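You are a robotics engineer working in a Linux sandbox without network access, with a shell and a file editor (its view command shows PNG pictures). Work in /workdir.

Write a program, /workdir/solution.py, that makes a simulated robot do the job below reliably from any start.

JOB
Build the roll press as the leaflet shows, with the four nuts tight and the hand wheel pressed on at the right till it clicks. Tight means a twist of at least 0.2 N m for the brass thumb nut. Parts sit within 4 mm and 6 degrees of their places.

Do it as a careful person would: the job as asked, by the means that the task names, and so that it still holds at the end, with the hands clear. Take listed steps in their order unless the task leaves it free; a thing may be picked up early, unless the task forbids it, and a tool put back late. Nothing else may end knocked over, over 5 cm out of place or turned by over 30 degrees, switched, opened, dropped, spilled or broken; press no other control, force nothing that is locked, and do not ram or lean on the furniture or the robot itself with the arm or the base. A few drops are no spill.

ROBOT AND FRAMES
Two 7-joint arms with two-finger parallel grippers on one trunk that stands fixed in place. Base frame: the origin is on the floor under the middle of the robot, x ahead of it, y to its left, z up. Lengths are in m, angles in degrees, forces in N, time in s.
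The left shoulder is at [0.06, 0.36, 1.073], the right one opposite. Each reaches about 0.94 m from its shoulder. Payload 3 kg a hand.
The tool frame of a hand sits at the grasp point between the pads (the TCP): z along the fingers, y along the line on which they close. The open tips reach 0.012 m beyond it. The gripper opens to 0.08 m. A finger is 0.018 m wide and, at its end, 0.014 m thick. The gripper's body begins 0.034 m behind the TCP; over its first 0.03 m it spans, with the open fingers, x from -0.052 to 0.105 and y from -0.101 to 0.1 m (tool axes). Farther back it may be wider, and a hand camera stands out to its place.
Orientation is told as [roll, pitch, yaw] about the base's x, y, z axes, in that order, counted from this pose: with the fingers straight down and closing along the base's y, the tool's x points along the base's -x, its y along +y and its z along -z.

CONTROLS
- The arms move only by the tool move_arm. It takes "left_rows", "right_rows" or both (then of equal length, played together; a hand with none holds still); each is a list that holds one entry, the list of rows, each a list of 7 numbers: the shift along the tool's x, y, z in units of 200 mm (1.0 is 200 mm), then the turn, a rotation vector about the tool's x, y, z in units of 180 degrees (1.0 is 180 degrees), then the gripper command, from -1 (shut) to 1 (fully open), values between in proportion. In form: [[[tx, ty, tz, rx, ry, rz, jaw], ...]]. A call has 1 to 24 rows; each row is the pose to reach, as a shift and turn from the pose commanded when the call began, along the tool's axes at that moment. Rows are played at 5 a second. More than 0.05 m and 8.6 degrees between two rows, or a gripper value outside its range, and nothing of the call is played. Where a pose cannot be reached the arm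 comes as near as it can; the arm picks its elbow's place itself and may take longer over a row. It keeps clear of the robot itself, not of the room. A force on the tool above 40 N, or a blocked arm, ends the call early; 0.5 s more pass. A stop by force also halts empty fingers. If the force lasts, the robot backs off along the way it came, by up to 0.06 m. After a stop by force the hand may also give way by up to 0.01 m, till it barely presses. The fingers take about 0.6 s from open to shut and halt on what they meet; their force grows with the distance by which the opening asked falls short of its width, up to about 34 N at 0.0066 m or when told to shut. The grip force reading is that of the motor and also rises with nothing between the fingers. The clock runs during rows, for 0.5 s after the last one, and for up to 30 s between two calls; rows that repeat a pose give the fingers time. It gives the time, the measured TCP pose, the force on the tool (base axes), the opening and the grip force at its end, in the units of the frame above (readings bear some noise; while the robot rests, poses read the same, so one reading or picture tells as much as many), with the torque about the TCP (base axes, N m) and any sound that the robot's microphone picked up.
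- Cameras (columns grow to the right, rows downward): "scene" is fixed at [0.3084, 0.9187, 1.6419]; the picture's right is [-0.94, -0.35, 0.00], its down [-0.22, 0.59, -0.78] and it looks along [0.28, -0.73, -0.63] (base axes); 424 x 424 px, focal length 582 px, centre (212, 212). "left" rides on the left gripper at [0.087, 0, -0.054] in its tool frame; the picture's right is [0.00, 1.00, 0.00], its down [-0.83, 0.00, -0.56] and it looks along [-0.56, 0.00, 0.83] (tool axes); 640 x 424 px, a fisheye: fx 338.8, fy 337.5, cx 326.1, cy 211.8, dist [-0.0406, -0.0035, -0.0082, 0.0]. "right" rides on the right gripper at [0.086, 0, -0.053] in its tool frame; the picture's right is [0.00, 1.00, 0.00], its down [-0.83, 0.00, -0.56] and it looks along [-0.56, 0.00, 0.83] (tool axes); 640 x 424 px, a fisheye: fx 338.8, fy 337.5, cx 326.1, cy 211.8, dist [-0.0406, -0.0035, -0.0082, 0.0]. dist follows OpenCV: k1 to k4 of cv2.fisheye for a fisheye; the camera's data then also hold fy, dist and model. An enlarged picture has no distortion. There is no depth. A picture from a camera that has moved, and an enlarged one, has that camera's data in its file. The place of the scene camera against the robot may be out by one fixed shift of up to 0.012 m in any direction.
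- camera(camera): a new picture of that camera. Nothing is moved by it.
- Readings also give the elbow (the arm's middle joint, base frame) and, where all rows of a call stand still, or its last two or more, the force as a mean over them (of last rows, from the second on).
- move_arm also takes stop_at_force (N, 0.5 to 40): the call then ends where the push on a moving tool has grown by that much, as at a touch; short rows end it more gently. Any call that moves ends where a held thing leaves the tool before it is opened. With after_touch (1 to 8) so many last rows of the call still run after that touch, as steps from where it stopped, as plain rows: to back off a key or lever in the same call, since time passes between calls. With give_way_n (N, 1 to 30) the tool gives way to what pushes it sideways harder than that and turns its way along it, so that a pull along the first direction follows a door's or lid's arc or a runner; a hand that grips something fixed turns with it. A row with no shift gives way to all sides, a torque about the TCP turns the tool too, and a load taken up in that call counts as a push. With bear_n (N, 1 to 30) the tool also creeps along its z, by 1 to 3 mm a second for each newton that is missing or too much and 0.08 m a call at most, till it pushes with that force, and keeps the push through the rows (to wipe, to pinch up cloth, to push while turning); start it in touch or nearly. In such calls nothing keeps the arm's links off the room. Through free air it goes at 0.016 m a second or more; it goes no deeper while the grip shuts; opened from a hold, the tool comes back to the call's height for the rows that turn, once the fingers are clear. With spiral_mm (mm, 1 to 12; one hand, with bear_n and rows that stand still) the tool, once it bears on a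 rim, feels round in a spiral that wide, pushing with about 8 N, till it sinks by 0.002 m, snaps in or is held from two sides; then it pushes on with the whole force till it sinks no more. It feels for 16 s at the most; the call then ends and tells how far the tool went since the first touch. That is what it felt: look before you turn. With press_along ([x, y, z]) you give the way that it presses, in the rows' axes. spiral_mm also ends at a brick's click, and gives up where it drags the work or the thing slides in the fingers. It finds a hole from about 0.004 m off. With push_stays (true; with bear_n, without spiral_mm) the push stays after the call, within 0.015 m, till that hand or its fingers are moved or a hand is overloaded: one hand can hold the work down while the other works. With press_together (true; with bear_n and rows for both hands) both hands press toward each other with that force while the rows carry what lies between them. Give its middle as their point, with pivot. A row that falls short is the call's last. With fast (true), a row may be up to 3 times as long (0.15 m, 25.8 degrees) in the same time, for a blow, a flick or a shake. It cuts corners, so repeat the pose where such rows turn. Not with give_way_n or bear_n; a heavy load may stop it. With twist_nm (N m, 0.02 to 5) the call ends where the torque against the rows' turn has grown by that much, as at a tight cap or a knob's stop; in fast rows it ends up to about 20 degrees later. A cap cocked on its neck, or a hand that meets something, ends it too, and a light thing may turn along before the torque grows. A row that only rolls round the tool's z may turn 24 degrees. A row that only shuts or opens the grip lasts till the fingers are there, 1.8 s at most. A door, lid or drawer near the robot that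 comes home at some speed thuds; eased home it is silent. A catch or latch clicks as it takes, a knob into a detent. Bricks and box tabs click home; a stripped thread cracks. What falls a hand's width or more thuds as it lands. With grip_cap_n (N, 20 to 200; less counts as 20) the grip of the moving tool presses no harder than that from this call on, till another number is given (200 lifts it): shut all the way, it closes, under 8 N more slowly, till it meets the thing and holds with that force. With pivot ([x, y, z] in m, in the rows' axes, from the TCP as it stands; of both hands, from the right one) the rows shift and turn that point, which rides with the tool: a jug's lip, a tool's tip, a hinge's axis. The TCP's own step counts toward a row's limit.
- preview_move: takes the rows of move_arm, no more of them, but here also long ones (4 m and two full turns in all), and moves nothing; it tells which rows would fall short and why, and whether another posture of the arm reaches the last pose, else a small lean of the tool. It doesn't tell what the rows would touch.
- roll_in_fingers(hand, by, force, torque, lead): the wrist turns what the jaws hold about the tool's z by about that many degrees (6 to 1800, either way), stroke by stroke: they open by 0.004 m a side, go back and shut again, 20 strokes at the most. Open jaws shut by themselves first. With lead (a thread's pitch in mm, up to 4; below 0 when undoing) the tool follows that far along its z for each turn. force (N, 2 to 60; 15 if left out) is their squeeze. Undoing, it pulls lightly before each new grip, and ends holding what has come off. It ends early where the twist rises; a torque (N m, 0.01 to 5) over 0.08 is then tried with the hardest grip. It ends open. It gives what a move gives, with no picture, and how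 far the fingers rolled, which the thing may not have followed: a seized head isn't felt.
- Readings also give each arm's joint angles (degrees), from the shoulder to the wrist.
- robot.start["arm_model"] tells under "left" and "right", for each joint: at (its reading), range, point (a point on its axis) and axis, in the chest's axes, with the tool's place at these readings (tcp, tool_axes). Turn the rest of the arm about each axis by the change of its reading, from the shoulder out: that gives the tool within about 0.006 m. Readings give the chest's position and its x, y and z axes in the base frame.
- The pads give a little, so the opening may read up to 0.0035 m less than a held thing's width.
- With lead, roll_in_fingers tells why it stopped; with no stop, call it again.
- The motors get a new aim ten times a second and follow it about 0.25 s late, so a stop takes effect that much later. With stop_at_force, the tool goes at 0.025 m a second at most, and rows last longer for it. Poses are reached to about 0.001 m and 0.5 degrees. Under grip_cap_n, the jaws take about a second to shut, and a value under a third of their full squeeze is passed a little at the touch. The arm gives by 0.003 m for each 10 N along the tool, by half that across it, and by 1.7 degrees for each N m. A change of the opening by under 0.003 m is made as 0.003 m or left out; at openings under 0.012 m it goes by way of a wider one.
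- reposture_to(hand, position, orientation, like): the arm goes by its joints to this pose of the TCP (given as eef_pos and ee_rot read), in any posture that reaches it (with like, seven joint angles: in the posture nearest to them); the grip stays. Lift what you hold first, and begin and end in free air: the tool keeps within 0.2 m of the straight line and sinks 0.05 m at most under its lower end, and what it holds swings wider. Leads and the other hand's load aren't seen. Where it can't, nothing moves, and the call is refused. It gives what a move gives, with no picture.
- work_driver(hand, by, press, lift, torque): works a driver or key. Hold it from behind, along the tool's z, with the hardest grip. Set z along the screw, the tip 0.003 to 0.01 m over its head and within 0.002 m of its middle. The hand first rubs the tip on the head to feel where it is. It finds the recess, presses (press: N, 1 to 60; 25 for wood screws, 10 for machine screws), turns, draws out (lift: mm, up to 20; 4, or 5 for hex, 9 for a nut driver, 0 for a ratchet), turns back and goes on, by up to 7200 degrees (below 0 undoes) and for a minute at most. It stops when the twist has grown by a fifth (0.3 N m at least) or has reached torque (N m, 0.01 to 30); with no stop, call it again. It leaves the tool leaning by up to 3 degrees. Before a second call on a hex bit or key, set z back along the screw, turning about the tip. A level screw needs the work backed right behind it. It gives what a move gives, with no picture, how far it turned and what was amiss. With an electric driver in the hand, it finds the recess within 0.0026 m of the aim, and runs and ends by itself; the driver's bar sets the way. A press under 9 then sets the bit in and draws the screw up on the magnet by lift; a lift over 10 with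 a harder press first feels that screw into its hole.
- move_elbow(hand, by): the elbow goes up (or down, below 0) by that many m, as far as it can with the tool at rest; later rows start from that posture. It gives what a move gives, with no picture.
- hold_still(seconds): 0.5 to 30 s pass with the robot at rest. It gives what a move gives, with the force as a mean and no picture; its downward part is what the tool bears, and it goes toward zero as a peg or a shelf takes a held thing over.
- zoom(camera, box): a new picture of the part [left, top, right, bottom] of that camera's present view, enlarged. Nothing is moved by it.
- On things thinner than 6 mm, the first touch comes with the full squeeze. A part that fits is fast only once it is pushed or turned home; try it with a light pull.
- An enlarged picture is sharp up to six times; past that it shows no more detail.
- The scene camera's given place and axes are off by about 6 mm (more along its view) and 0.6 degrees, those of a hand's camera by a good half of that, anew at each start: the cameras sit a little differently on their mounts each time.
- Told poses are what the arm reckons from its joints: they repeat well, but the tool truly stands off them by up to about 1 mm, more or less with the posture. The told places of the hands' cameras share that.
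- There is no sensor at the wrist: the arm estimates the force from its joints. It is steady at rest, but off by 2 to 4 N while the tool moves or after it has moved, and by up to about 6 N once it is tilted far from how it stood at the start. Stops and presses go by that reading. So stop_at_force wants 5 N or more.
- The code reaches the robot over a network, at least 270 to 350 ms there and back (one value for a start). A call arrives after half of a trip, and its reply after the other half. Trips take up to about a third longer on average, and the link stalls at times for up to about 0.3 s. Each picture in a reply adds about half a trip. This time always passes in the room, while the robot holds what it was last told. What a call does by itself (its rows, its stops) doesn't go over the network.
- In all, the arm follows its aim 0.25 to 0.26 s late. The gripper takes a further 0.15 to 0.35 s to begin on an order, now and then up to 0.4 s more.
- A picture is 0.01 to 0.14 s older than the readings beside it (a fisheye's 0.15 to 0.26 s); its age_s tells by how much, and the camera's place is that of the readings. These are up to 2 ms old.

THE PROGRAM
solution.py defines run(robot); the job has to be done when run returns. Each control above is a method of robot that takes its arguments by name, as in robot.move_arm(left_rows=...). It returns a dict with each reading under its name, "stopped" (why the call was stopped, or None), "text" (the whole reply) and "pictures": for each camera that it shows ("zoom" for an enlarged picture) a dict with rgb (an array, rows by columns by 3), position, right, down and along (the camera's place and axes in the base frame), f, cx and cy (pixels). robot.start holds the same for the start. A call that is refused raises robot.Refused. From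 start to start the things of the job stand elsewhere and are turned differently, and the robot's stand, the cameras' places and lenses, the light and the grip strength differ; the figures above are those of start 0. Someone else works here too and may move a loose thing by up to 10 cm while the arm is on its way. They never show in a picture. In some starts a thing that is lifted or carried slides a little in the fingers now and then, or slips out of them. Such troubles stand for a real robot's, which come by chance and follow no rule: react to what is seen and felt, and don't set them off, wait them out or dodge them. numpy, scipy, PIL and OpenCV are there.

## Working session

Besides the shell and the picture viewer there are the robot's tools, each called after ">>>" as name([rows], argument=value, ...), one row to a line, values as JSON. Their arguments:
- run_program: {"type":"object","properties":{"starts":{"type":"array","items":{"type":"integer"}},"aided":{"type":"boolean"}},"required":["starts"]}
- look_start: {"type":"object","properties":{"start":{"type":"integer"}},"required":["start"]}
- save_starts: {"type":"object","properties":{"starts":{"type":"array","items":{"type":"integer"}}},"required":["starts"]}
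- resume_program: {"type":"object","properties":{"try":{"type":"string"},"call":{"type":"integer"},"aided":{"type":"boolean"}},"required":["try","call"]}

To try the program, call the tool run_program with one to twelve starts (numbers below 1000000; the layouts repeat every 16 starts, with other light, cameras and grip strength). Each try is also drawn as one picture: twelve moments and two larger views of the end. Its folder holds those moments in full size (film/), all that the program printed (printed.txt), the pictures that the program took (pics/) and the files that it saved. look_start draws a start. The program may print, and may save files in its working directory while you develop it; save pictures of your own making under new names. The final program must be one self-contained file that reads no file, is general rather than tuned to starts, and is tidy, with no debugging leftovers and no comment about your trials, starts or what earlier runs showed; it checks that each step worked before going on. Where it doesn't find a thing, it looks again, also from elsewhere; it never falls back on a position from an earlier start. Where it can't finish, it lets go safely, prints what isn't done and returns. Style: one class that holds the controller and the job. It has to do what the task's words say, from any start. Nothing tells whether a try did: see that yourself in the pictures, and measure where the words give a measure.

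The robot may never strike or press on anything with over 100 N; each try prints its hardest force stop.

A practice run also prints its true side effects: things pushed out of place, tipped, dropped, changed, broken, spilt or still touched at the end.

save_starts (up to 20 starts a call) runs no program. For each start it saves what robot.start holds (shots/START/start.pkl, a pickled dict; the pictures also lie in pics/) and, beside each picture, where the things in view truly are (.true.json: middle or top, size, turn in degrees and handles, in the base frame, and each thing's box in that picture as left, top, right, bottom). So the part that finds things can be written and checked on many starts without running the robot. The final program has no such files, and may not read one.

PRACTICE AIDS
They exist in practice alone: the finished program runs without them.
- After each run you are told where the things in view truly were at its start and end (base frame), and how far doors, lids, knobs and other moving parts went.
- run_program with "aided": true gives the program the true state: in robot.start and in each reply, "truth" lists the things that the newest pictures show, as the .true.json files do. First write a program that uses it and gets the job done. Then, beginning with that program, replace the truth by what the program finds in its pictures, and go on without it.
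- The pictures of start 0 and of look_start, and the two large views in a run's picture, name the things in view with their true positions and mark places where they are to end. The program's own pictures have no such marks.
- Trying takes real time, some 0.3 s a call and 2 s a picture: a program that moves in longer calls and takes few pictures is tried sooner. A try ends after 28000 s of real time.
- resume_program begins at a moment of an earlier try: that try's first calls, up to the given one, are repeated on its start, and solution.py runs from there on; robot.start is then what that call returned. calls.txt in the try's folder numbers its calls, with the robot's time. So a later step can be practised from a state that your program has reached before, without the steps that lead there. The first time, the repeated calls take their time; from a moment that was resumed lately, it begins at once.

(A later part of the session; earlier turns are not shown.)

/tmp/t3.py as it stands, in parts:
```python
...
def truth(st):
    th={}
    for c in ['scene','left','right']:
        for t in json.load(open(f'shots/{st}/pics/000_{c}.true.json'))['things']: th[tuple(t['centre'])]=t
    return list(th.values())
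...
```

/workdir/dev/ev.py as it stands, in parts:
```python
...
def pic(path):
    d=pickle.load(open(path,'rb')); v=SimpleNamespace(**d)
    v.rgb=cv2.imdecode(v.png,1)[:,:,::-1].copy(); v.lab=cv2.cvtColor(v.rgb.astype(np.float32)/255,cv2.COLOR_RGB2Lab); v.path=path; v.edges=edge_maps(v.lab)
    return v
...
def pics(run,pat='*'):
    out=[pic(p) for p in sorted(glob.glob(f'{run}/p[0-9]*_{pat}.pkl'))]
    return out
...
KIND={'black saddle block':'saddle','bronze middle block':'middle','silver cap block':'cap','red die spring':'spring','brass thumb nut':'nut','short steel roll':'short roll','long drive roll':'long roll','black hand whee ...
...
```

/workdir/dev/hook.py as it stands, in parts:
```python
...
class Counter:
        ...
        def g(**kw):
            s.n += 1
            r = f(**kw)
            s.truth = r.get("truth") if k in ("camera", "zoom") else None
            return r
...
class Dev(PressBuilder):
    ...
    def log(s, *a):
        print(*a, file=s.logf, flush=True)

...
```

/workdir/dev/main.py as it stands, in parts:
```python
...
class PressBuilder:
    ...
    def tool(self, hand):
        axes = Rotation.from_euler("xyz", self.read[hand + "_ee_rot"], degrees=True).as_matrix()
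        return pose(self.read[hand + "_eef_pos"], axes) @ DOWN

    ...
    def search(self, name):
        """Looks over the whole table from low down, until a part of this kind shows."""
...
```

```bash
cd /workdir; python3 dev/sm.py runs/010_*; grep -h probe runs/010_*/log.txt | cut -c1-220
```

```text
010_start1: sadd#52 lc62 l25>25 #63set_jaws:heard 'thud'} | cap#136 lc11 l4>5 TABLE | spri#188 lc24 l15>16 #200feel_in:stop #204feel_in:stop #208feel_in:stop #212feel_in:stop #216feel_in:stop #220feel_in:stop #224feel_in:stop #228feel_in:stop  setback: the spring does not go on | nut#329 rc33 l25>25 #339feel_in:stop | whee#342 rc42 l16>75 #353press_home:heard 'snap'} END t975.4 real1997
010_start10: sadd#35 lc30 l0>0 #42travel:heard 'thud'}  setback: stopped in row 10 (left hand): the held thing left the tool; the commanded pos | sadd#45 lc29 l0>0 TABLE TABLE TABLE #81feel_in:stop #85feel_in:stop #89feel_in:stop #93feel_in:stop #97feel_in:stop #101feel_in:stop #105feel_in:stop #109feel_in:stop  setback: the saddle does not go on | sadd#130 rc116 l10>10T TABLE #140travel:stop  setback: stopped in row 1 (right hand): the held thing left the tool; the commanded pos | sadd#144 rc30 l5>5 TABLE #171feel_in:stop | midd#194 lc20 l0>0 #205feel_in:stop #209feel_in:stop #213feel_in:stop #217feel_in:stop #221feel_in:stop #225feel_in:stop #229feel_in:stop | midd#236 rc19 l0>0 TABLE TABLE | long#280 rc72 l10>45 #293feel_in:stop  setback: the long roll has slid too far in the fingers | long#302 rc18 l0>6 #334travel:stop  setback: stopped in row 5 (right hand): the held thing left the tool; the commanded pos | cap#368 lc100 l10>10 | tigh#456   setback: the nut does not come tight on its spring | nut#528 lc27 l16>15 #537pick_up:stop  setback: stopped in row 2 (left hand): the held thing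 left the tool; the commanded pose | nut#540 lc22 l15>15  setback: the nut has slid too far in the fingers | nut#554 lc20 l10>10 #564feel_in:stop | whee#571 rc43 l0>90 #584press_home:heard 'snap'} END t1921.0 real3713
010_start11: sadd#36 lc39 l14>15 #48set_jaws:heard 'thud'} | sadd#50 rc27 l0>0 TABLE TABLE TABLE TABLE TABLE | midd#125 rc16 l0>0 TABLE | cap#200 rc13 l0>0 TABLE | spri#275 rc210 l26>20T TABLE #279pick_up:stop  setback: stopped in row 1 (right hand): the force on the tool changed by as much as was | spri#281 rc12 l10>10 TABLE TABLE | tigh#326   setback: the nut does not come tight on its spring | nut#385 rc13 l0>0 #395feel_in:stop | whee#411 rc42 l5>86 #422press_home:heard 'snap'} END t1697.0 real3644
010_start3: sadd#48 lc39 l15>15 #59feel_in:stop #63feel_in:stop #67feel_in:stop | shor#74 rc120 l20>6 TABLE | cap#153 rc16 l5>5 TABLE | spri#234 rc15 l10>10 #246feel_in:stop #250feel_in:stop #254feel_in:stop #258feel_in:stop #262feel_in:stop | nut#330 rc32 l25>25 #340feel_in:stop | whee#343 rc48 l30>60  setback: the grip is not on the part | whee#359 rc43 l0>90 TABLE #394press_home:heard 'snap'} END t1116.7 real2238
010_start4: sadd#36 lc39 l15>15 #47feel_in:stop #51feel_in:stop #56set_jaws:heard 'thud'} | sadd#58 rc28 l0>0 TABLE TABLE TABLE TABLE | cap#169 rc13 l0>0 TABLE | nut#248 rc4 l0>0 #258feel_in:stop | nut#283 rc4 l0>0 #293feel_in:stop | nut#309 rc20 l10>10 #320feel_in:stop #324feel_in:stop | whee#331 rc41 l10>81 #342press_home:heard 'snap'} END t1007.6 real2304
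010_start5: spri#145 rc5 l0>0 #157feel_in:stop | spri#193 lc18 l10>10 #204feel_in:stop #208feel_in:stop #212feel_in:stop #216feel_in:stop #220feel_in:stop #224feel_in:stop #228feel_in:stop #232feel_in:stop  setback: the spring does not go on #236set_down:stop | nut#252 lc5 l0>0 #262feel_in:stop | nut#302 rc20 l10>10 #312feel_in:stop #316feel_in:stop #320feel_in:stop | nut#327 rc33 l25>25 #338feel_in:stop #342feel_in:stop #346feel_in:stop #350feel_in:stop #354feel_in:stop #358feel_in:stop #362feel_in:stop #366feel_in:stop | whee#369 rc44 l20>70 TABLE #395press_home:heard 'snap'} END t992.5 real2010
010_start6: sadd#35 lc30 l5>5 #45feel_in:stop #49feel_in:stop #53feel_in:stop #57feel_in:stop #61feel_in:stop #65feel_in:stop #69feel_in:stop #73feel_in:stop  setback: the saddle does not go on | sadd#80 lc27 l5>5 #91set_jaws:heard 'thud'} | sadd#93 rc30 l4>5 TABLE TABLE TABLE #127feel_in:stop #131feel_in:stop #135feel_in:stop #139feel_in:stop #143feel_in:stop | spri#251 lc6 l0>0 #263feel_in:stop #267feel_in:stop #271feel_in:stop #275feel_in:stop #279feel_in:stop #283feel_in:stop #287feel_in:stop #291feel_in:stop  setback: the spring does not go on #295set_down:stop | spri#298 lc2 l0>0 #308feel_in:stop #312feel_in:stop #316feel_in:stop #320feel_in:stop #324feel_in:stop #328feel_in:stop #332feel_in:stop #336feel_in:stop  setback: the spring does not go on #340set_down:stop | nut#393 lc6 l0>0 #406feel_in:stop | nut#458 rc32 l25>25 #468feel_in:stop | whee#471 rc41 l0>90 #482press_home:heard 'snap'} END t1236.9 real2675
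010_start7: sadd#35 lc26 l0>0 #45feel_in:stop | shor#65 lc20 l4>0 TABLE | long#120 rc136 l10>50  setback: the long roll is not at its place | long#142   setback: no long roll is to be seen | long#198   setback: no long roll is to be seen | long#254   setback: no long roll is to be seen | long#310   setback: no long roll is to be seen END t968.4 real1274
010_start8: midd#91 lc112 l10>10 | cap#118 lc13 l0>0 #126travel:stop  setback: stopped in row 1 (left hand): the held thing left the tool; the commanded pose | spri#182 rc13 l10>10 #190travel:heard 'thud'}  setback: stopped in row 7 (right hand): the held thing left the tool; the commanded pos | spri#193 rc140 l40>40 | spri#208 rc103 l0>90 TABLE | nut#239 lc6 l0>0 #251feel_in:stop | whee#318 rc43 l0>90 TABLE TABLE TABLE TABLE #356press_home:heard 'snap'} END t1115.5 real2219
010_start9: sadd#48 lc40 l15>15 #59feel_in:stop | cap#143 rc16 l0>0 TABLE | spri#217 lc13 l10>10 #224travel:heard 'thud'}  setback: stopped in row 9 (left hand): the held thing left the tool; the commanded pose | spri#241 rc52 l20>20 #275pick_up:stop  setback: stopped in row 1 (right hand): the force on the tool changed by as much as was | spri#277 lc65 l20>20 #289pick_up:stop  setback: stopped in row 1 (left hand): the force on the tool changed by as much as was  | spri#291 rc124 l20>20 #350pick_up:stop  setback: stopped in row 1 (right hand): the force on the tool changed by as much as was | spri#352 lc108 l20>20 #363pick_up:stop  setback: stopped in row 1 (left hand): the force on the tool changed by as much as was  | spri#365 lc127 l40>40 TABLE | tigh#438   setback: the nut does not come tight on its spring | nut#480 rc20 l10>10 #490feel_in:stop #494feel_in:stop | whee#532 rc40 l0>90 #546press_home:heard 'snap'} END t1801.4 real3191
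  probe 44.2 0.0:-0.03 0.0:-0.01 0.2:0.0 0.4:0.02 0.7:0.01 1.0:0.04 1.2:0.05 1.5:0.01 1.7:0.03 2.0:0.02 2.2:0.04 2.4:0.08
  probe 37.9 -0.1:-0.14 -0.1:-0.14 0.1:-0.07 0.4:-0.05 0.6:-0.09 0.9:-0.08 1.1:-0.09 1.4:-0.05 1.6:-0.06 2.0:-0.06 2.1:-0.09 2.3:-0.04
  probe 38.0 -0.1:-0.04 0.1:0.08 0.3:0.08 0.5:0.04 0.7:0.1 0.9:0.06 1.2:0.12 1.4:0.15 1.7:0.14 1.9:0.15 2.2:0.13 2.4:0.06
  probe 30.2 0.0:-0.2 0.0:-0.21 0.5:-0.11 0.6:-0.18 1.1:-0.09 1.2:-0.16 1.2:-0.13 1.7:-0.08 1.7:-0.08 2.2:-0.08 2.2:-0.13 2.6:0.01
  probe 29.9 -0.1:-0.08 0.1:0.07 0.3:0.06 0.5:0.04 0.8:0.05 1.0:0.04 1.2:0.06 1.5:0.04 1.7:0.05 1.9:0.12 2.2:0.06 2.4:0.04
  probe 29.3 0.0:-0.16 0.2:-0.03 0.4:0.05 0.6:0.04 0.9:0.05 1.1:-0.04 1.4:-0.02 1.6:-0.01 1.8:-0.02 2.0:0.05 2.3:-0.1 2.5:0.0
  probe 43.1 0.0:-0.02 0.0:-0.02 0.3:0.01 0.5:0.01 0.7:-0.1 0.9:-0.02 1.2:-0.01 1.5:-0.01 1.6:0.03 1.9:0.1 2.2:0.0 2.5:-0.01
  probe 35.0 0.1:-0.03 0.1:0.06 0.4:0.1 0.5:0.01 0.8:0.1 0.9:0.04 1.2:0.15 1.5:0.15 1.6:0.03 1.9:0.16 2.1:0.17 2.4:0.08
  probe 41.2 0.1:-0.14 0.1:-0.09 0.3:-0.07 0.6:0.08 0.8:0.01 1.0:-0.02 1.3:0.06 1.6:0.13 1.7:0.04 1.9:0.15 2.2:-0.03 2.5:-0.01
  probe 37.8 -0.1:0.06 0.1:0.17 0.2:0.08 0.4:0.09 0.7:0.06 0.9:0.08 1.2:0.13 1.4:0.1 1.6:0.14 1.8:0.19 2.1:0.18 2.3:0.21
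  probe 23.1 0.0:0.09 0.0:0.1 0.6:0.04 0.6:0.05 1.1:-0.01 1.1:0.0 1.5:-0.01 1.5:-0.01 2.1:-0.02 2.1:-0.02 2.6:-0.03 2.6:-0.03
  probe 30.3 -0.1:-0.03 0.1:0.05 0.3:0.11 0.6:0.04 0.8:0.15 1.0:0.03 1.3:-0.01 1.5:0.0 1.7:0.08 2.0:0.01 2.2:0.01 2.4:0.06
```

```bash
cd /workdir && for s in 10 9; do awk '/== tighten/{n++} n>=1&&n<=2' runs/010_start$s/log.txt | grep -v "travel<" | cut -c1-330 | head -24; echo; done
```

```text
== tighten #456 t1262.3 real2165
  #458 t1266.8 l spin_nut<tighten 752.8 52.7 913.3 -69 -0 0 e[-0.12  0.29  0.08] 0.2 F[0.  0.6 1. ] w41.8 q[  7  51  26  68 -22  65 -35]  
  #459 t1332.0 l spin_nut<tighten 754.2 50.9 909.1 -229 -0 0  F[ 0.4 -1.  -0.8] w39.9 q[   1   56   37   67  -32   68 -191]  {'fingers rolled': 1060.0, 'strokes': 7}
  #460 t1395.0 l spin_nut<tighten 753.2 51.4 907.0 -229 0 1  F[1.7 0.3 0. ] w38.9 q[   2   55   36   67  -31   68 -192]  {'fingers rolled': 900.0, 'strokes': 6}
  #461 t1461.8 l spin_nut<tighten 753.0 51.8 907.2 -228 -0 -0  F[ 0.7 -0.2  2.3] w38.6 q[   2   54   35   68  -30   66 -191]  {'fingers rolled': 900.0, 'strokes': 6}
  #462 t1528.2 l spin_nut<tighten 753.8 52.8 908.9 -228 -1 -0  F[-1.4  0.   0.5] w40.3 q[   2   54   35   68  -30   66 -191]  {'fingers rolled': 900.0, 'strokes': 6}
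  #463 t1569.3 l spin_nut<tighten 752.6 51.3 909.1 -108 -0 0  F[ 1.1 -0.2  2.3] w39.9 q[ 13  50  17  69 -14  63 -78]  {'fingers rolled': 240.0, 'strokes': 5}
  #464 t1570.6 l set_jaws<spin_nut 752.6 51.3 909.2 -108 -0 0 e[0.  0.  0.1] 0.0 F[ 1.1 -0.3  2.5] w39.9 q[ 13  50  17  69 -14  63 -78]  
  #465 t1572.6 l set_jaws<spin_nut 752.6 51.4 909.2 -108 -0 0 e[0.   0.1  0.07] 0.1 F[-0.7  1.2  3.8] w25.0 q[ 13  50  17  69 -14  63 -78]  
  probe 37.9 -0.1:-0.14 -0.1:-0.14 0.1:-0.07 0.4:-0.05 0.6:-0.09 0.9:-0.08 1.1:-0.09 1.4:-0.05 1.6:-0.06 2.0:-0.06 2.1:-0.09 2.3:-0.04
  #478 t1592.2 l set_jaws<spin_nut 752.5 51.4 909.1 -111 -0 0 e[0. 0. 0.] 0.5 F[0.1 0.2 2.5] w39.9 q[ 13  50  17  69 -14  63 -80]  
  #479 t1594.2 l spin_nut<tighten 752.3 51.1 959.2 -111 -0 0 e[-0.2 -0.3  0.1] 0.4 F[1.  0.5 0.2] w39.9 q[ 13  47  18  67 -13  68 -81]  
!! setback: the nut does not come tight on its spring
== tighten #479 t1594.2 real3097
  #481 t1599.0 l spin_nut<tighten 752.8 52.8 913.0 -69 0 -0 e[-0.12  0.39 -0.22] 0.5 F[ 0.3 -2.5  0.1] w39.9 q[ 17  48  11  69  -9  63 -41]  
  #482 t1659.2 l spin_nut<tighten 752.0 52.4 914.4 -229 -1 -0  F[ 0.5 -1.6 -0.6] w39.1 q[   1   54   36   69  -31   66 -192]  {'fingers rolled': 880.0, 'strokes': 7}
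  #483 t1698.1 l spin_nut<tighten 752.6 51.9 915.0 -167 0 -0  F[-0.6  0.1  1.4] w39.5 q[   7   51   26   69  -22   65 -133] the twist at the wrist rose to the torque asked for {'fingers rolled': 293.0, 'strokes': 4}
  #484 t1699.4 l set_jaws<spin_nut 752.6 51.9 915.0 -167 0 -0 e[0. 0. 0.] 0.0 F[-0.7  0.4  1.5] w39.5 q[   7   51   26   69  -22   65 -133]  
  #485 t1701.4 l set_jaws<spin_nut 752.6 51.9 915.0 -167 0 -0 e[0. 0. 0.] 0.2 F[-2.1  1.6  2.5] w24.4 q[   7   51   26   69  -22   65 -133]  
  probe 38.0 -0.1:-0.04 0.1:0.08 0.3:0.08 0.5:0.04 0.7:0.1 0.9:0.06 1.2:0.12 1.4:0.15 1.7:0.14 1.9:0.15 2.2:0.13 2.4:0.06
  #498 t1721.2 l set_jaws<spin_nut 752.6 51.9 914.9 -170 0 -0 e[0. 0. 0.] 0.6 F[-0.6  0.6  1.3] w40.3 q[   7   51   26   69  -23   65 -136]  
  #499 t1723.1 l spin_nut<tighten 752.3 51.9 964.5 -170 0 -0 e[-0.3  0.  -0.4] 0.3 F[-0.8 -0.6  0.1] w40.3 q[   7   48   27   67  -22   70 -136]  
  #500 pic 122 shortfall
  seen nut 0.92 -0.6

== tighten #438 t1277.9 real1903
  #440 t1282.5 r spin_nut<tighten 753.9 -52.4 913.7 69 0 -0 e[ 0.06  0.1  -0.68] 0.2 F[-2.8  0.4  2.9] w38.9 q[ 24  48   0  68   0  63 -45]  
  #441 t1346.5 r spin_nut<tighten 753.7 -52.8 909.7 -92 0 0  F[-2.4  2.5 -0.1] w40.3 q[ 33  50 -15  68  13  64 110]  {'fingers rolled': 1060.0, 'strokes': 7}
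  #442 t1409.6 r spin_nut<tighten 753.6 -53.0 906.1 -82 1 -0  F[-0.5  0.7  0.2] w39.9 q[ 31  49 -12  69  11  62 100]  {'fingers rolled': 890.0, 'strokes': 6}
  #443 t1476.6 r spin_nut<tighten 754.6 -52.5 904.1 -83 1 0  F[-3.3  1.2 -0.5] w39.6 q[ 31  50 -11  69  11  62 101]  {'fingers rolled': 900.0, 'strokes': 6}
  #444 t1518.6 r spin_nut<tighten 736.3 -39.4 901.0 -36 1 1  F[-0.5 -1.3  0.2] w0.0 q[27 47 -3 73  4 60 59] the grip shut on nothing {'fingers rolled': 326.0, 'strokes': 3}
  #445 t1520.4 r set_jaws<spin_nut 736.3 -39.4 901.0 -36 1 1 e[0. 0. 0.] 0.0 F[-0.6 -1.5  0.4] w39.9 q[27 47 -3 73  4 60 59]  
  #446 t1522.5 r set_jaws<spin_nut 736.3 -39.4 901.0 -36 1 1 e[0. 0. 0.] 0.1 F[-0.2 -1.3  1. ] w0.0 q[27 47 -3 73  4 60 59]  
  probe 23.1 0.0:0.09 0.0:0.1 0.6:0.04 0.6:0.05 1.1:-0.01 1.1:0.0 1.5:-0.01 1.5:-0.01 2.1:-0.02 2.1:-0.02 2.6:-0.03 2.6:-0.03
  #459 t1542.4 r set_jaws<spin_nut 736.2 -39.4 901.0 -39 1 1 e[0.  0.  0.1] 0.0 F[-0.7  0.7  0.5] w39.9 q[28 47 -4 73  5 60 62]  
  #460 t1544.3 r spin_nut<tighten 736.6 -39.2 951.2 -39 1 1 e[0.4  0.2  0.27] 0.0 F[-2.5  0.3 -0.2] w39.9 q[28 44 -4 71  4 66 62]  
!! setback: the nut does not come tight on its spring
== tighten #460 t1544.3 real2676
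  #462 t1551.0 r spin_nut<tighten 754.1 -52.5 914.7 69 -0 0 e[ 0.26 -0.    0.32] 0.3 F[-0.4  0.1  2.7] w39.9 q[ 16  49  13  68 -11  64 -40]  
  #463 t1614.4 r spin_nut<tighten 753.7 -52.4 915.7 47 -0 0  F[-1.2 -0.8  0.3] w39.6 q[ 18  49  10  68  -8  64 -20] the twist at the wrist rose to the torque asked for {'fingers rolled': 558.0, 'strokes': 8}
  #464 t1615.7 r set_jaws<spin_nut 753.7 -52.4 915.7 47 -0 0 e[0. 0. 0.] 0.0 F[-1.2 -1.1  0.2] w39.6 q[ 18  49  10  68  -8  64 -20]  
  #465 t1617.7 r set_jaws<spin_nut 753.7 -52.4 915.7 47 -0 0 e[0. 0. 0.] 0.1 F[-0.4 -0.5  0.2] w24.4 q[ 18  49  10  68  -8  64 -20]  
  probe 30.3 -0.1:-0.03 0.1:0.05 0.3:0.11 0.6:0.04 0.8:0.15 1.0:0.03 1.3:-0.01 1.5:0.0 1.7:0.08 2.0:0.01 2.2:0.01 2.4:0.06
  #478 t1637.5 r set_jaws<spin_nut 753.7 -52.4 915.8 44 0 0 e[0.  0.  0.1] 0.5 F[-1.1 -0.7  0.3] w40.6 q[ 18  49   9  68  -8  64 -17]  
  #479 t1639.4 r spin_nut<tighten 753.5 -52.4 965.4 44 0 0 e[-0.2  -0.   -0.33] 0.4 F[-1.8  1.3 -0.2] w40.6 q[ 18  46  10  66  -7  69 -17]  
  #480 pic 130 shortfall
  seen nut 1.0 -1.1
== nut #480 t1639.4 real2940
 plan[1.4s] nut right c20 w26 pick 649.8 -416.8 758.2 45 -7 7 -> press 807.8 -52.6 918.9 165 -3 -10
```

```bash
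cd /workdir && for s in 1 3 4 5 6 8 11; do echo "-- $s"; grep -E "fingers rolled|== tighten" runs/010_start$s/log.txt | sed -E 's/spin_nut<tighten //; s/ q\[[^]]*\]//; s/the twist at the wrist rose to the torque asked for/TWIST/' | cut -c1-150 | head -9 | grep -v "== tighten"; done; grep -h "fingers rolled" runs/009_start0/log.txt | sed -E 's/spin_nut<tighten //; s/ q\[[^]]*\]//; s/the twist at the wrist rose to the torque asked for/TWIST/' | cut -c1-150; cat runs/010_start4/calls.txt | sed -n 260,266p | cut -c1-200
```

```text
-- 1
  #282 t689.4 l 806.5 152.0 908.3 -221 -0 -0  F[ 0.1  0.5 -0.1] w39.8  {'fingers rolled': 1060.0, 'strokes': 7}
  #283 t753.4 l 806.6 152.1 905.0 -222 -0 0  F[1.7 0.5 0.1] w38.8  {'fingers rolled': 900.0, 'strokes': 6}
  #284 t827.9 l 807.3 151.8 905.9 -81 -0 -0  F[ 1.8  0.9 -0.1] w38.8 TWIST {'fingers rolled': 576.0, 'strokes': 8}
-- 3
  #285 t748.1 r 753.0 -52.4 909.8 -81 1 0  F[-1.1  2.4  0.6] w39.2  {'fingers rolled': 1050.0, 'strokes': 7}
  #286 t809.8 r 752.8 -52.0 906.3 -81 1 -0  F[-1.   1.3 -0.2] w40.0  {'fingers rolled': 900.0, 'strokes': 6}
  #287 t884.7 r 752.8 -51.6 905.8 -9 0 -0  F[-0.7  3.2 -0.5] w38.8 TWIST {'fingers rolled': 823.0, 'strokes': 7}
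-- 4
  #264 t761.5 r 806.9 -149.0 911.3 -89 1 -0  F[ 0.5 -1.   0.9] w40.3  {'fingers rolled': 1050.0, 'strokes': 7}
  #265 t827.1 r 806.1 -150.7 908.8 -90 1 -1  F[-0.3  0.1  0.6] w39.9  {'fingers rolled': 900.0, 'strokes': 6}
  #266 t864.2 r 807.2 -150.5 908.9 48 1 -1  F[0. 0. 1.] w38.7 TWIST {'fingers rolled': 217.0, 'strokes': 4}
-- 5
  #268 t641.7 l 752.1 52.1 910.2 -230 -1 -1  F[ 1.  -0.5  0.5] w39.8  {'fingers rolled': 1060.0, 'strokes': 7}
  #269 t705.5 l 752.8 51.9 906.9 -230 -1 -0  F[0.5 1.4 2.8] w38.9  {'fingers rolled': 900.0, 'strokes': 6}
  #270 t755.0 l 752.4 51.7 905.5 -192 -0 0  F[0.6 1.1 1.4] w38.8 TWIST {'fingers rolled': 500.0, 'strokes': 5}
-- 6
  #412 t987.1 l 753.0 52.0 909.5 -229 0 -1  F[ 0.  -1.   0.9] w38.9  {'fingers rolled': 1060.0, 'strokes': 7}
  #413 t1049.7 l 753.1 52.0 906.2 -229 -1 0  F[ 1.2 -1.7  0.4] w38.9  {'fingers rolled': 900.0, 'strokes': 6}
  #414 t1092.5 l 753.2 52.1 905.1 -32 -0 -0  F[ 2.  -0.6  0. ] w38.9 TWIST {'fingers rolled': 209.0, 'strokes': 5}
-- 8
  #257 t706.9 l 807.2 151.9 910.0 -221 0 -0  F[0.5 1.  0.7] w38.9  {'fingers rolled': 1060.0, 'strokes': 7}
  #258 t770.1 l 806.6 152.7 907.2 -221 -0 -0  F[0.  0.3 0. ] w38.9  {'fingers rolled': 900.0, 'strokes': 6}
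  #259 t837.6 l 806.6 152.6 908.0 -221 0 0  F[ 0.1 -0.1 -1.5] w39.6  {'fingers rolled': 720.0, 'strokes': 7}
  #260 t889.0 l 806.9 152.1 908.8 -153 -0 0  F[ 0.   1.4 -0.5] w40.0 TWIST {'fingers rolled': 473.0, 'strokes': 5}
-- 11
  #329 t1057.7 r 807.5 -153.4 912.6 -90 -0 -0  F[ 0.6  2.  -0.8] w40.2  {'fingers rolled': 1050.0, 'strokes': 7}
  #330 t1120.2 r 807.5 -153.4 910.7 -91 0 -0  F[ 1.3  0.4 -2.2] w39.7  {'fingers rolled': 900.0, 'strokes': 6}
  #331 t1188.3 r 807.4 -153.1 911.3 -91 0 -0  F[ 0.7  2.9 -2.3] w38.6  {'fingers rolled': 900.0, 'strokes': 6}
  #332 t1258.1 r 807.4 -154.2 912.8 -92 -0 -0  F[-0.7  2.8 -1.9] w39.4  {'fingers rolled': 900.0, 'strokes': 6}
  #333 t1287.0 r 806.4 -154.0 912.9 18 0 -0  F[ 0.2  2.6 -2.5] w40.2  {'fingers rolled': 250.0, 'strokes': 3}
  #352 t1377.0 r 807.5 -152.9 915.1 -90 0 0  F[ 0.9  4.2 -0.8] w39.4  {'fingers rolled': 870.0, 'strokes': 6}
  #353 t1445.5 r 807.1 -152.7 915.5 -90 -1 -0  F[ 2.6  0.6 -3. ] w40.2  {'fingers rolled': 900.0, 'strokes': 6}
  #241 t648.0 r tighten<tighten 807.3 -153.1 909.9 -90 0 0  F[ 0.5 -0.1 -0.3] w38.9  {'fingers rolled': 1050.0, 'strokes': 7}
  #242 t709.4 r tighten<tighten 807.0 -151.9 907.3 -90 1 -0  F[0.2 0.4 0.1] w38.9  {'fingers rolled': 900.0, 'strokes': 6}
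  #243 t753.6 r tighten<tighten 807.2 -152.6 906.7 88 1 -0  F[ 0.3 -1.   0.4] w38.7 TWIST {'fingers rolled': 235.0, 'strokes': 5}
  #261 t849.8 r tighten<tighten 753.4 -152.2 911.4 -99 1 0  F[ 1.1 -0.4 -0.1] w40.0  {'fingers rolled': 1060.0, 'strokes': 7}
  #262 t912.4 r tighten<tighten 753.0 -152.2 909.2 -90 0 -1  F[ 0.6 -0.2  1. ] w38.7  {'fingers rolled': 890.0, 'strokes': 6}
  #263 t993.1 r tighten<tighten 753.1 -152.4 909.2 217 0 -0  F[ 1.4 -0.2  1.1] w38.7 TWIST {'fingers rolled': 654.0, 'strokes': 9}
  #282 t1091.9 r tighten<tighten 753.4 -48.5 911.0 -81 1 1  F[1.6 0.  0.4] w39.8  {'fingers rolled': 1050.0, 'strokes': 7}
  #283 t1153.9 r tighten<tighten 753.0 -48.2 907.9 -82 1 -0  F[ 1.6 -0.4  1.5] w38.9  {'fingers rolled': 900.0, 'strokes': 6}
  #284 t1196.2 r tighten<tighten 752.9 -49.2 907.1 105 1 0  F[ 0.5 -1.3  0.6] w38.7 TWIST {'fingers rolled': 209.0, 'strokes': 5}
  #302 t1294.7 r tighten<tighten 808.5 -47.6 910.6 -83 1 -2  F[1.8 0.2 1.2] w40.0  {'fingers rolled': 1050.0, 'strokes': 7}
  #303 t1358.7 r tighten<tighten 806.4 -48.4 909.0 -84 1 -2  F[1.  0.2 0.6] w38.9  {'fingers rolled': 900.0, 'strokes': 6}
  #304 t1406.5 r tighten<tighten 806.6 -49.0 908.9 57 1 -2  F[1.  0.7 0.2] w38.7 TWIST {'fingers rolled': 396.0, 'strokes': 5}
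260 691.2 s move_arm
261 691.5 s zoom
262 693.2 s move_arm
263 695.5 s move_arm
264 761.5 s roll_in_fingers
265 827.1 s roll_in_fingers
266 864.2 s roll_in_fingers
```

```bash
cd /workdir && cat > dev/lg.py <<'EOF'
import sys,re
# lg.py run a b [pattern]: compact log lines of calls a..b
run,a,b=sys.argv[1],int(sys.argv[2]),int(sys.argv[3]); pat=sys.argv[4] if len(sys.argv)>4 else ''
n=0
for l in open(f'/workdir/runs/{run}/log.txt'):
    m=re.search(r'#(\d+)',l)
    if m: n=int(m.group(1))
    if a<=n<=b and re.search(pat,l) and ' pic ' not in l:
        l=re.sub(r' t\d+\.\d','',l); l=re.sub(r'<\w+','',l); l=re.sub(r' q\[[^]]*\]','',l) if '-q' not in sys.argv else l
        l=re.sub(r'stopped in row (\d+) \(\w+ hand\): the force on the tool.*',r'STOP\1',l); l=re.sub(r'\[ +','[',l)
        l=re.sub(r'(\d\.\d)\d',r'\1',l) if 'hold' not in l and 'saw' not in l and 'seen' not in l else l
        print(re.sub(r' +',' ',l).strip()[:230])
EOF
python3 dev/lg.py 010_start1 188 236 'plan|hold|STOP|stopped|!!|saw|set_jaws' ; echo; python3 dev/lg.py 010_start6 35 92 'plan|hold|stopped|!!|set_jaws|seen|cal'
```

```text
plan[0.5s] spring left c24 w18 pick 750.1 -83.5 758.0 -60 -13 -8 -> press 753.1 151.2 907.5 -45 -11 -11
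saw[0.2s] nut/0(841,-72,0) s0.88 f0.80; spri/0(750,-82,0) s0.76 f0.82 | n 7 -> 7
#195 l set_jaws 750.2 -82.0 758.1 -60 -13 -8 e[0.1 0.3 -0.1] 0.4 F[0.5 -0.6 0.7] w17.0
hold spring [1.89 0.06 -1.36] [-0.02 11.77 0.01] s0.86
#200 l feel_in 754.9 149.2 930.2 -60 -23 -14 e[0.6 0.0 42.0] 0.3 F[1. -0.2 0.1] w16.8 STOP1
hold spring [0.42 0.14 -0.24] [-0.02 0.39 0.02] s0.85
#204 l feel_in 754.2 148.3 930.2 -60 -24 -13 e[-0.1 -0.3 42.0] 0.3 F[0.3 -0.8 -0.4] w16.8 STOP1
hold spring [0.12 0.11 -0.04] [0.01 0.08 0. ] s0.86
#208 l feel_in 754.3 150.1 930.2 -60 -23 -14 e[0.0 0.0 42.0] 0.3 F[-0.8 -1.4 0.8] w16.8 STOP1
hold spring [0.05 0.04 -0.03] [0.02 0.01 -0.01] s0.88
#212 l feel_in 754.4 147.2 929.9 -60 -24 -14 e[0.1 0.3 41.7] 0.4 F[0.4 0.3 -1.3] w16.4 STOP1
hold spring [-0.71 -0.07 0.23] [0.05 -0.18 -0.03] s0.90
#216 l feel_in 755.6 149.6 929.7 -60 -23 -14 e[0.2 -0.2 41.6] 0.4 F[0.3 -0.4 0.2] w16.4 STOP1
hold spring [-0.05 -0.05 0.02] [0.04 0.01 -0.02] s0.90
#220 l feel_in 752.8 148.8 929.6 -60 -24 -14 e[0.2 0.4 41.5] 0.2 F[-1.2 -0.5 -0.1] w16.4 STOP1
hold spring [-0.02 -0.03 0.01] [0.02 -0.01 -0.01] s0.90
#224 l feel_in 755.3 148.3 929.6 -60 -24 -14 e[-0.1 -0.0 41.5] 0.2 F[0.3 -0.2 0.8] w16.4 STOP1
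hold spring [-0.03 -0.01 0.02] [0.01 0.02 -0.01] s0.90
#228 l feel_in 752.7 150.0 929.4 -60 -23 -14 e[0.0 -0.0 41.3] 0.7 F[-0.1 -0.5 -0.3] w16.4 STOP1
!! setback: the spring does not go on
hold spring [-8.17 -0.3 8.04] [0.02 1.84 -0.01] s0.83
#233 l set_jaws 639.4 -85.2 760.2 -90 -29 -0 e[-0.5 -0.0 0.4] 0.0 F[0.9 -0.4 -0.1] w34.2
saw[0.9s] nut/0(597,-40,0) s0.95 f0.84; spri/0(639,-92,120) s0.76 f0.72 | n 7 -> 7
plan[0.4s] spring left c4 w18 pick 639.3 -91.6 758.0 -90 0 -0 -> press 753.1 151.2 907.5 -60 0 -0

cal left guess [780.8 -0.1 780.9] base [780.2 0.7 779.9 ] -0.0 fix [1.1 0.9 -0.0] [-0.3 -0.0 0.0]
plan[0.6s] saddle left c30 w20 pick 817.5 195.8 760.4 -133 4 -3 -> press 780.3 52.5 909.9 -180 -0 -5
#40 l set_jaws 819.1 197.2 760.5 -134 3 -4 e[-0.1 0.2 -0.0] 0.3 F[1. -0.1 1.7] w19.9
hold saddle [-2.18 0.64 1.31] [-0.01 -0.19 0.06] s0.82
#45 l feel_in 782.0 52.6 908.5 -180 -0 -5 e[-0.3 -0.5 24.3] 0.4 F[-0.4 0.4 1.7] w19.9 STOP2
hold saddle [0.02 0.02 0.02] [0.02 0.01 -0.04] s0.82
#49 l feel_in 781.7 52.7 908.5 -180 0 -5 e[-0.5 -0.4 24.3] 0.2 F[-3.3 -1.7 2.8] w19.9 STOP1
hold saddle [0.04 0. 0.02] [-0.01 -0.36 -0.03] s0.82
#53 l feel_in 781.8 52.7 908.4 -180 -0 -5 e[-0.4 -2.0 24.2] 0.2 F[0.1 -0.9 1.1] w19.9 STOP1
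hold saddle [-0.05 -0.01 0.06] [0.04 -0.09 -0.08] s0.84
#57 l feel_in 781.8 52.1 908.6 -180 -0 -5 e[-0.5 0.5 24.3] 0.3 F[0.4 -1. 0.5] w19.9 STOP1
hold saddle [0.03 0.01 -0.03] [0.03 0.01 -0.02] s0.81
#61 l feel_in 782.1 52.7 908.4 -180 -0 -6 e[-1.5 -1.2 24.2 ] 0.3 F[-4.3 -1.2 0.7] w19.9 STOP1
hold saddle [-0.22 -0.14 0.34] [-0.02 0.15 0.23] s0.76
#65 l feel_in 782.1 52.8 908.4 -180 -0 -6 e[1.0 0.5 26.8 ] 0.3 F[-2.4 -1.8 1.9] w19.9 STOP1
hold saddle [0.24 0.13 -0.43] [0.06 -0.32 -0.17] s0.78
#69 l feel_in 782.2 52.1 908.5 -180 -0 -5 e[-1.4 -0.2 24.3] 0.3 F[-7. 0.5 2.3] w19.9 STOP1
hold saddle [0.01 0.02 -0.02] [0.02 -0.02 -0.04] s0.78
#73 l feel_in 782.1 52.7 908.5 -180 -0 -6 e[1.2 -1.2 24.4] 0.1 F[-4.2 -3.1 2.4] w19.9 STOP1
!! setback: the saddle does not go on
hold saddle [-0.01 -0.08 0.16] [0.02 -0.33 0.18] s0.79
#78 l set_jaws 710.1 158.7 760.9 -180 -0 -6 e[0.0 0.0 -0.0] 0.1 F[1.1 -1. 1.3] w35.8
plan[0.5s] saddle left c27 w20 pick 709.8 159.2 760.4 -180 -0 -5 -> press 780.3 52.5 909.9 -180 -0 -5
#85 l set_jaws 709.2 159.5 760.6 -180 0 -5 e[-0.3 0.0 0.1] 0.4 F[0.7 -1.2 0.6] w19.9
hold saddle [-1.11 0.65 1.43] [0.01 -0.46 -0.13] s0.81
#91 l set_jaws 781.3 52.8 884.1 -180 0 -5 e[0.1 -0.0 -0.0] 0.3 F[-0.6 0. 0.6] w35.8 {'heard': 'thud'}
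```

```bash
cd /workdir && cat > dev/ev3.py <<'EOF'
exec(open('/workdir/dev/ev.py').read())
# hold estimates against the truth
import re
def truth_near(v,name,at):
    c=[t for t in (v.truth or []) if KIND.get(t.get('name'))==name]
    if not c: return None
    return min(c,key=lambda t:np.linalg.norm(np.array(t['middle'])-at))
if __name__=='__main__':
  v=pics('runs/010_start6','check_hold')[0]; print(v.truth[:2] if isinstance(v.truth,list) else v.truth)
EOF
python3 dev/ev3.py | cut -c1-900; grep -n -E "^  #(4[2-9]|5[0-3]) " runs/010_start6/log.txt | cut -c1-330
```

```text
[{'name': 'black saddle block', 'centre': [0.78, 0.052, 0.939], 'size': [0.02, 0.076, 0.028], 'yaw': -90.0, 'tilt': 0, 'foot_top_z': [0.925, 0.954]}, {'name': 'black saddle block', 'centre': [0.891, 0.154, 0.754], 'size': [0.02, 0.076, 0.028], 'yaw': 13.0, 'tilt': 0, 'foot_top_z': [0.74, 0.768]}]
51:  #42 t114.6 l travel<put_on 781.1 52.3 945.9 -180 0 -5 e[ 0.84 -0.19 -0.  ] 0.4 F[-1.5 -1.   0.1] w19.9 q[   7   53   29   62  -27   66 -145]  
52:  #43 pic 18 check_hold
54:  #44 t116.3 l feel_in<put_on 782.4 52.8 937.4 -180 -0 -5 e[ 0.08 -0.33 -0.01] 0.3 F[-0.1 -1.9  0.1] w19.9 q[   6   54   28   63  -27   65 -145]  
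55:  #45 t118.8 l feel_in<put_on 782.0 52.6 908.5 -180 -0 -5 e[-0.32 -0.53 24.36] 0.4 F[-0.4  0.4  1.7] w19.9 q[   6   55   28   64  -28   62 -145] stopped in row 2 (left hand): the force on the tool changed by as much as was asked; the commanded pose now li 
56:  #46 t120.4 l feel_in<put_on 782.0 52.8 916.1 -180 -0 -5 e[ 0.   0.2 -0.4] 0.1 F[-3.8  0.3  0.1] w19.9 q[   6   55   28   63  -28   63 -145]  
57:  #47 pic 19 check_hold
59:  #48 t122.1 l feel_in<put_on 781.9 52.7 915.6 -180 0 -5 e[-0.39 -0.45  1.08] 0.2 F[-4.3  0.8  1.5] w19.9 q[   7   55   28   64  -28   63 -145]  
60:  #49 t123.7 l feel_in<put_on 781.7 52.7 908.5 -180 0 -5 e[-0.59 -0.45 24.34] 0.2 F[-3.3 -1.7  2.8] w19.9 q[   7   55   28   64  -28   62 -145] stopped in row 1 (left hand): the force on the tool changed by as much as was asked; the commanded pose now li 
61:  #50 t125.3 l feel_in<put_on 781.9 52.7 915.6 -180 0 -5 e[ 0.2  0.  -0.9] 0.0 F[-2.4 -1.3 -0.6] w19.9 q[   7   55   28   64  -28   63 -145]  
62:  #51 pic 20 check_hold
64:  #52 t127.1 l feel_in<put_on 781.9 52.7 915.6 -180 -0 -5 e[-0.36 -2.05  1.09] 0.1 F[ 0.2 -6.2  0.8] w19.9 q[   6   54   28   64  -28   62 -145]  
65:  #53 t128.9 l feel_in<put_on 781.8 52.7 908.4 -180 -0 -5 e[-0.46 -2.05 24.23] 0.2 F[ 0.1 -0.9  1.1] w19.9 q[   7   55   28   64  -28   62 -145] stopped in row 1 (left hand): the force on the tool changed by as much as was asked; the commanded pose now li 
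```

```bash
cd /workdir && cat > dev/ev3.py <<'EOF'
exec(open('/workdir/dev/ev.py').read())
import re
def truth_near(v,name,at):
    c=[t for t in (v.truth or []) if KIND.get(t.get('name'))==name]
    if not c: return None
    return min(c,key=lambda t:np.linalg.norm(np.array(t['centre'])-at))
def holds(run):
    "for each check_hold: (call, picture no, following lines)"
    L=open(run+'/log.txt').read().split('\n'); out=[]
    for i,l in enumerate(L):
        m=re.match(r'  #(\d+) pic (\d+) check_hold',l)
        if m: out.append((int(m.group(1)),int(m.group(2)),L[i+1:i+5]))
    return out
if __name__=='__main__':
  for run in sys.argv[2:]:
    prev=None
    for call,n,nxt in holds(run):
        v=pic(f'{run}/p{n:03d}_check_hold.pkl'); name,held=v.held
        if not re.search(sys.argv[1],name) or 'feel_in' not in ''.join(nxt[:2]): continue
        t=truth_near(v,name,v.tool[:3,3]); 
        stop=[l for l in nxt[:3] if 'stopped in' in l]
        first=prev is None or call-prev>4; prev=call
        def z(l): return re.search(r'feel_in\S+ (\S+ \S+ \S+ \S+ \S+ \S+) e(\[.*?\]).*?F(\[.*?\])',l).groups()
        try: g=z(nxt[2])
        except Exception: g=('?','','')
        if first: print(run[9:],call,name[:4],re.sub(r'\s+',' ',nxt[0][nxt[0].index('['):]).replace('[ ','['),'tilt',t and t['tilt'],'|','STOP' if stop else 'ok',g[0],re.sub(r'\s+',' ',g[2]),end=' ' if stop else '\n'); open_=bool(stop)
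        else:
            print('S%s'%g[0].split()[2] if stop else 'ok',end=' ' if stop else '\n')
EOF
python3 dev/ev3.py 'sadd|midd|cap' runs/010_* | sed 's/ start/\nstart/g' | cut -c1-190
```

```text
start1 47 sadd [-1.16 -0.73 1.89] [-0.24 -0.51 -0.11] s0.89 tilt 0 | ok 779.0 151.9 880.8 -0 -0 0 [ 2.4 1. -2. ]
start1 60 sadd [-1.85 -0.68 2.37] [-0.08 0.51 -0.14] s0.88 tilt 0 | ok 780.7 47.5 890.5 -180 0 -24 [-1.3 3.1 -1.6]
start1 89 midd [-1.88 -0.69 2.58] [-0.13 -0.43 0.08] s0.94 tilt 1 | ok 778.4 152.2 881.0 0 -0 0 [ 2.2 0.1 -2.7]
start1 102 midd [-1.66 -0.63 1.48] [0.06 -0.49 0.04] s0.94 tilt 0 | ok 780.7 47.5 882.4 -180 -0 -5 [-0.5 2.9 -1.9]
start1 131 cap [-1.35 -0.65 0.56] [-0.07 -0.37 -0.09] s0.93 tilt 1 | ok 778.6 152.3 880.5 0 -0 0 [ 0.7 -0.3 -0.5]
start1 156 cap [-1.08 -0.64 1.74] [-0.02 -0.25 0.1 ] s0.92 tilt 0 | ok 779.0 48.3 881.2 0 0 -5 [-0.6 0.3 -1.3]
start10 79 sadd [-2.91 0. 0.36] [0.04 -0.12 -0.31] s0.85 tilt 1 | STOP 782.3 52.5 907.1 -180 -0 -0 [ 0.1 -1.1 1.4] S907.5 S907.3 S907.3 S907.3 S907.2 S907.3 S907.3
start10 125 sadd [-2.74 -0.02 1.74] [0.07 -0.44 -0.34] s0.81 tilt 0 | ok 782.1 52.6 882.4 -180 0 -6 [ 0.9 -0.5 0.2]
start10 169 sadd [-0.94 -0.59 1.19] [0.03 -0.09 -0.2 ] s0.90 tilt 0 | STOP 780.0 -51.3 908.4 -0 -0 -5 [-2.3 -1.5 -1.4] ok
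start10 203 midd [-1.76 -0.24 2.36] [0.08 0.14 -0.29] s0.89 tilt 0 | STOP 781.7 52.1 936.8 -180 0 0 [-2.5 -1. -3.3] S915.3 S915.9 S915.9 S911.3 S915.3 S916.1 ok
start10 275 midd [-0.9 -0.64 1.16] [-0.02 -0.47 -0.11] s0.94 tilt 0 | ok 779.5 -51.8 880.7 -0 -0 0 [-0.9 -0.3 -5. ]
start10 363 cap [-2.13 -0.25 0.57] [0.05 0.94 -0.18] s0.89 tilt 0 | ok 781.9 52.1 881.1 -180 0 1 [ 0.4 -0.2 -1.8]
start10 382 cap [-0.9 -0.22 1.63] [-0.14 -0.35 -0.25] s0.95 tilt 0 | ok 780.4 -51.2 885.1 -180 0 -10 [-1.3 -1.3 0. ]
start11 45 sadd [-2.96 -0.41 2.29] [0.06 0.25 -0.12] s0.76 tilt 0 | ok 781.9 -48.2 888.5 -180 0 -15 [ 4.3 -1. 1.6]
start11 92 sadd [0.17 0.44 0.46] [-0.15 -0.17 -0.06] s0.86 tilt 0 | ok 780.5 -152.7 881.4 -0 -0 0 [ 1.3 1.6 -2.9]
start11 120 midd [-1.96 -0.41 2.14] [-0.06 0.32 -0.27] s0.94 tilt 0 | ok 781.2 -47.9 887.1 -180 0 -15 [ 3.5 -2.2 -1.4]
start11 167 midd [-0.93 0.45 0.19] [0.01 -0.2 0.09] s0.93 tilt 0 | ok 779.6 -153.0 882.4 0 -0 0 [ 1.2 2.8 -5.4]
start11 195 cap [0.17 -0.37 0.75] [0.07 -0.29 -0.33] s0.92 tilt 0 | ok 780.2 -48.1 887.5 -180 0 -15 [ 3.1 -0.2 2. ]
start11 231 cap [-1.22 0.41 0.72] [0.11 -0.24 0.11] s0.88 tilt 0 | ok 778.7 -152.7 882.3 0 0 0 [ 0.8 3.2 -2.5]
start3 43 sadd [-1.63 0.4 2.08] [-0.4 -1. -0. ] s0.84 tilt 0 | ok 778.2 52.3 882.3 -0 -0 -4 [1.5 0. 1.3]
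start3 57 sadd [-1.09 0.52 2.03] [0.07 -0.14 0.09] s0.79 tilt 0 | STOP 780.5 -51.3 907.7 -180 -0 -15 [ 2. 0. -1.5] S908.4 S909.2 ok
start3 107 midd [-1.02 0.47 2.18] [-0.09 -0.2 0.16] s0.96 tilt 0 | ok 779.1 52.2 880.7 -0 -0 -0 [ 1. 1.2 -2.3]
start3 120 midd [-1.25 0.51 2.69] [0.01 -0.16 0.1 ] s0.90 tilt 0 | ok 778.0 -51.7 886.9 0 -0 -15 [ 1.4 1.6 -1. ]
start3 148 cap [-0.59 0.62 0.69] [-0.14 -1.4 -0.02] s0.86 tilt 0 | ok 778.5 51.4 881.7 0 0 1 [-1.7 -0.7 3. ]
start3 188 cap [-0.03 1.08 1.08] [0.08 -0.07 0.12] s0.93 tilt 0 | ok 779.7 -52.0 881.8 -0 0 -5 [-2.7 3.2 0.1]
start4 45 sadd [-1.64 -0.47 2.25] [0.2 0.4 -0.07] s0.75 tilt 0 | STOP 781.6 -49.1 929.6 -180 0 -15 [-1.3 -0.5 -0.2] S928.8 ok
start4 94 sadd [-1.5 -0.42 1.03] [-0.12 -0.3 0.13] s0.87 tilt 1 | ok 778.2 -150.9 880.6 -0 0 0 [ 3.2 -0.1 -2.4]
start4 121 midd [-0.46 -0.38 1.69] [0.08 -0.17 0.18] s0.96 tilt 0 | ok 779.4 -150.8 880.2 -0 0 0 [ 0. 0.5 -3.2]
start4 135 midd [-1.22 -0.68 2.24] [0.18 -0.01 0.18] s0.96 tilt 0 | ok 779.0 -48.2 889.2 0 0 -20 [ 0.1 -0.1 -3.7]
start4 164 cap [-1.1 -0.53 0.7 ] [-0.13 0.3 0.03] s0.96 tilt 0 | ok 780.9 -48.7 886.7 -180 0 -15 [ 0.9 -1.3 -0.6]
start4 191 cap [-0.2 -0.43 0.82] [0.07 -0.32 0.11] s0.93 tilt 0 | ok 778.9 -151.0 881.1 -0 0 0 [1.9 0.6 0.6]
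start5 43 sadd [-1.24 0.51 1.05] [-0.17 -0.59 0.26] s0.85 tilt 0 | ok 778.4 51.1 881.2 -0 -0 1 [-0.1 -0.8 1. ]
start5 56 sadd [-1.09 0.6 1.97] [0.15 0.53 0.1 ] s0.77 tilt 0 | ok 779.8 -51.5 887.4 -180 -0 -15 [ 3.7 -2.7 -0.2]
start5 85 midd [-2.02 0.61 1.59] [0.04 -0.54 0.19] s0.97 tilt 0 | ok 777.9 51.0 879.6 -0 -0 1 [-0.1 -1.7 -1.2]
start5 98 midd [-2.12 0.61 2.93] [0.05 -0.31 0.15] s0.96 tilt 0 | ok 777.1 -51.8 886.3 0 0 -15 [ 1.7 1.5 -0.5]
start5 126 cap [-1.63 0.51 1.76] [0.1 -0.32 0.08] s0.92 tilt 0 | ok 778.1 51.2 881.8 -0 0 0 [ 0.5 -1.2 1.3]
start5 140 cap [-0.75 0.43 1. ] [0.02 0.25 0.08] s0.92 tilt 0 | ok 780.5 -51.4 887.6 -180 -0 -15 [ 2.3 -2.6 3.3]
start6 43 sadd [-2.18 0.64 1.31] [-0.01 -0.19 0.06] s0.82 tilt 0 | STOP 782.0 52.6 908.5 -180 -0 -5 [-0.4 0.4 1.7] S908.5 S908.4 S908.6 S908.4 S908.4 S908.5 S908.5
start6 88 sadd [-1.11 0.65 1.43] [0.01 -0.46 -0.13] s0.81 tilt 1 | ok 780.9 52.3 884.2 -180 0 -5 [-3.4 -1.4 1.5]
start6 125 sadd [-1.43 -0.26 1.89] [0.07 0.02 -0.09] s0.88 tilt 0 | STOP 781.9 -51.4 931.3 180 0 -5 [-2.6 0. 0.3] S932.3 S930.8 S932.2 S932.4 ok
start6 176 midd [-2.02 0.52 1.49] [0.03 -0.13 0.03] s0.96 tilt 0 | ok 778.5 52.5 879.3 0 -0 0 [ 0.5 -0.6 -3. ]
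start6 189 midd [-0.76 0.52 2.24] [-0. -0.04 0.05] s0.93 tilt 0 | ok 779.3 -51.9 886.7 -0 -0 -15 [ 0.9 -2.5 -2.5]
start6 217 cap [-2.1 0.48 1.32] [0.08 -0.02 -0. ] s0.93 tilt 0 | ok 778.3 52.2 881.4 0 -0 0 [ 0.8 -1.8 1.6]
start6 231 cap [-0.59 0.42 0.8 ] [-0.15 0.41 0.11] s0.94 tilt 0 | ok 780.4 -51.4 890.3 -180 0 -19 [ 0.6 -0.5 -1.3]
start7 43 sadd [-1.75 -0.02 2.12] [-0.19 -0.27 0.09] s0.87 tilt 0 | STOP 778.8 251.3 930.2 0 -0 0 [-1.7 0.1 1.7] ok
start7 60 sadd [-0.64 -0.03 1.86] [-0.25 -0.38 0.17] s0.86 tilt 0 | ok 778.3 148.0 880.8 -0 -0 0 [-0.2 0.2 0.5]
start7 102 midd [-0.78 0.06 3.14] [-0.12 -0.6 0.13] s0.94 tilt 1 | ok 778.9 251.5 881.5 -0 0 1 [-1.2 -1. -3.2]
start7 115 midd [-1.12 0.06 2.24] [0.06 -0.08 0.2 ] s0.97 tilt 1 | ok 778.4 148.0 884.3 0 0 -5 [-0.2 -0.3 -2.6]
start8 43 sadd [-1.48 -0.39 1.28] [-0.07 -0.58 -0.05] s0.81 tilt 0 | ok 778.6 152.4 881.8 -0 0 1 [ 1.1 1.1 -1.5]
start8 57 sadd [-1.38 -0.23 1.12] [0.2 0.03 -0.34] s0.71 tilt 0 | ok 780.8 48.5 884.7 -180 -0 -5 [ 0.6 0.5 -0.5]
start8 86 midd [-1.95 -0.41 2.22] [0.17 0.14 0.13] s0.95 tilt 0 | ok 777.6 152.3 890.6 0 0 -20 [ 4.9 2. -3.4]
start8 99 midd [-1.84 -0.38 2.59] [0.01 -0.44 -0.23] s0.94 tilt 0 | ok 773.6 49.0 884.7 -0 -0 -10 [ 4.2 -1.2 -2.4]
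start8 138 cap [-0.14 -0.39 0.31] [0.16 0.45 0.01] s0.92 tilt 0 | ok 780.2 151.7 882.0 -180 -0 0 [ 5. 1.4 -0.2]
start8 151 cap [0.29 -0.36 1.03] [-0.04 -0.06 -0.07] s0.94 tilt 0 | ok 779.7 48.2 882.4 -180 -0 -5 [ 5.5 0.9 -0.4]
start9 43 sadd [-1.39 -0.02 1.95] [-0.01 -0.02 -0.06] s0.92 tilt 0 | ok 779.1 51.0 880.8 -0 0 -5 [-1.3 0.4 -1. ]
start9 57 sadd [-1.99 0.06 1.79] [0.12 0.17 0.1 ] s0.91 tilt 0 | STOP 781.5 -51.5 908.4 -180 -0 -15 [-1.7 0.7 1.9] ok
start9 95 midd [-2.62 -0.04 2.28] [0.05 -0.43 0.09] s0.96 tilt 0 | ok 777.8 51.6 880.7 -0 0 0 [-1.2 -1.5 -4.2]
start9 109 midd [-1.16 -0.05 1.85] [-0.1 -0.03 -0.1 ] s0.99 tilt 0 | ok 780.6 -52.3 889.3 -180 0 -20 [-2.9 0.5 -4.6]
start9 138 cap [-1.33 -0.1 1.81] [-0.06 -0.27 0.1 ] s0.90 tilt 0 | ok 779.1 51.3 879.2 -0 -0 0 [ 0.2 -0.3 -1.5]
start9 184 cap [-0.56 -0.65 0.93] [0.05 -0.04 0.27] s0.89 tilt 0 | ok 780.1 -52.1 882.3 0 0 0 [ 0.7 -0.7 1. ]
```

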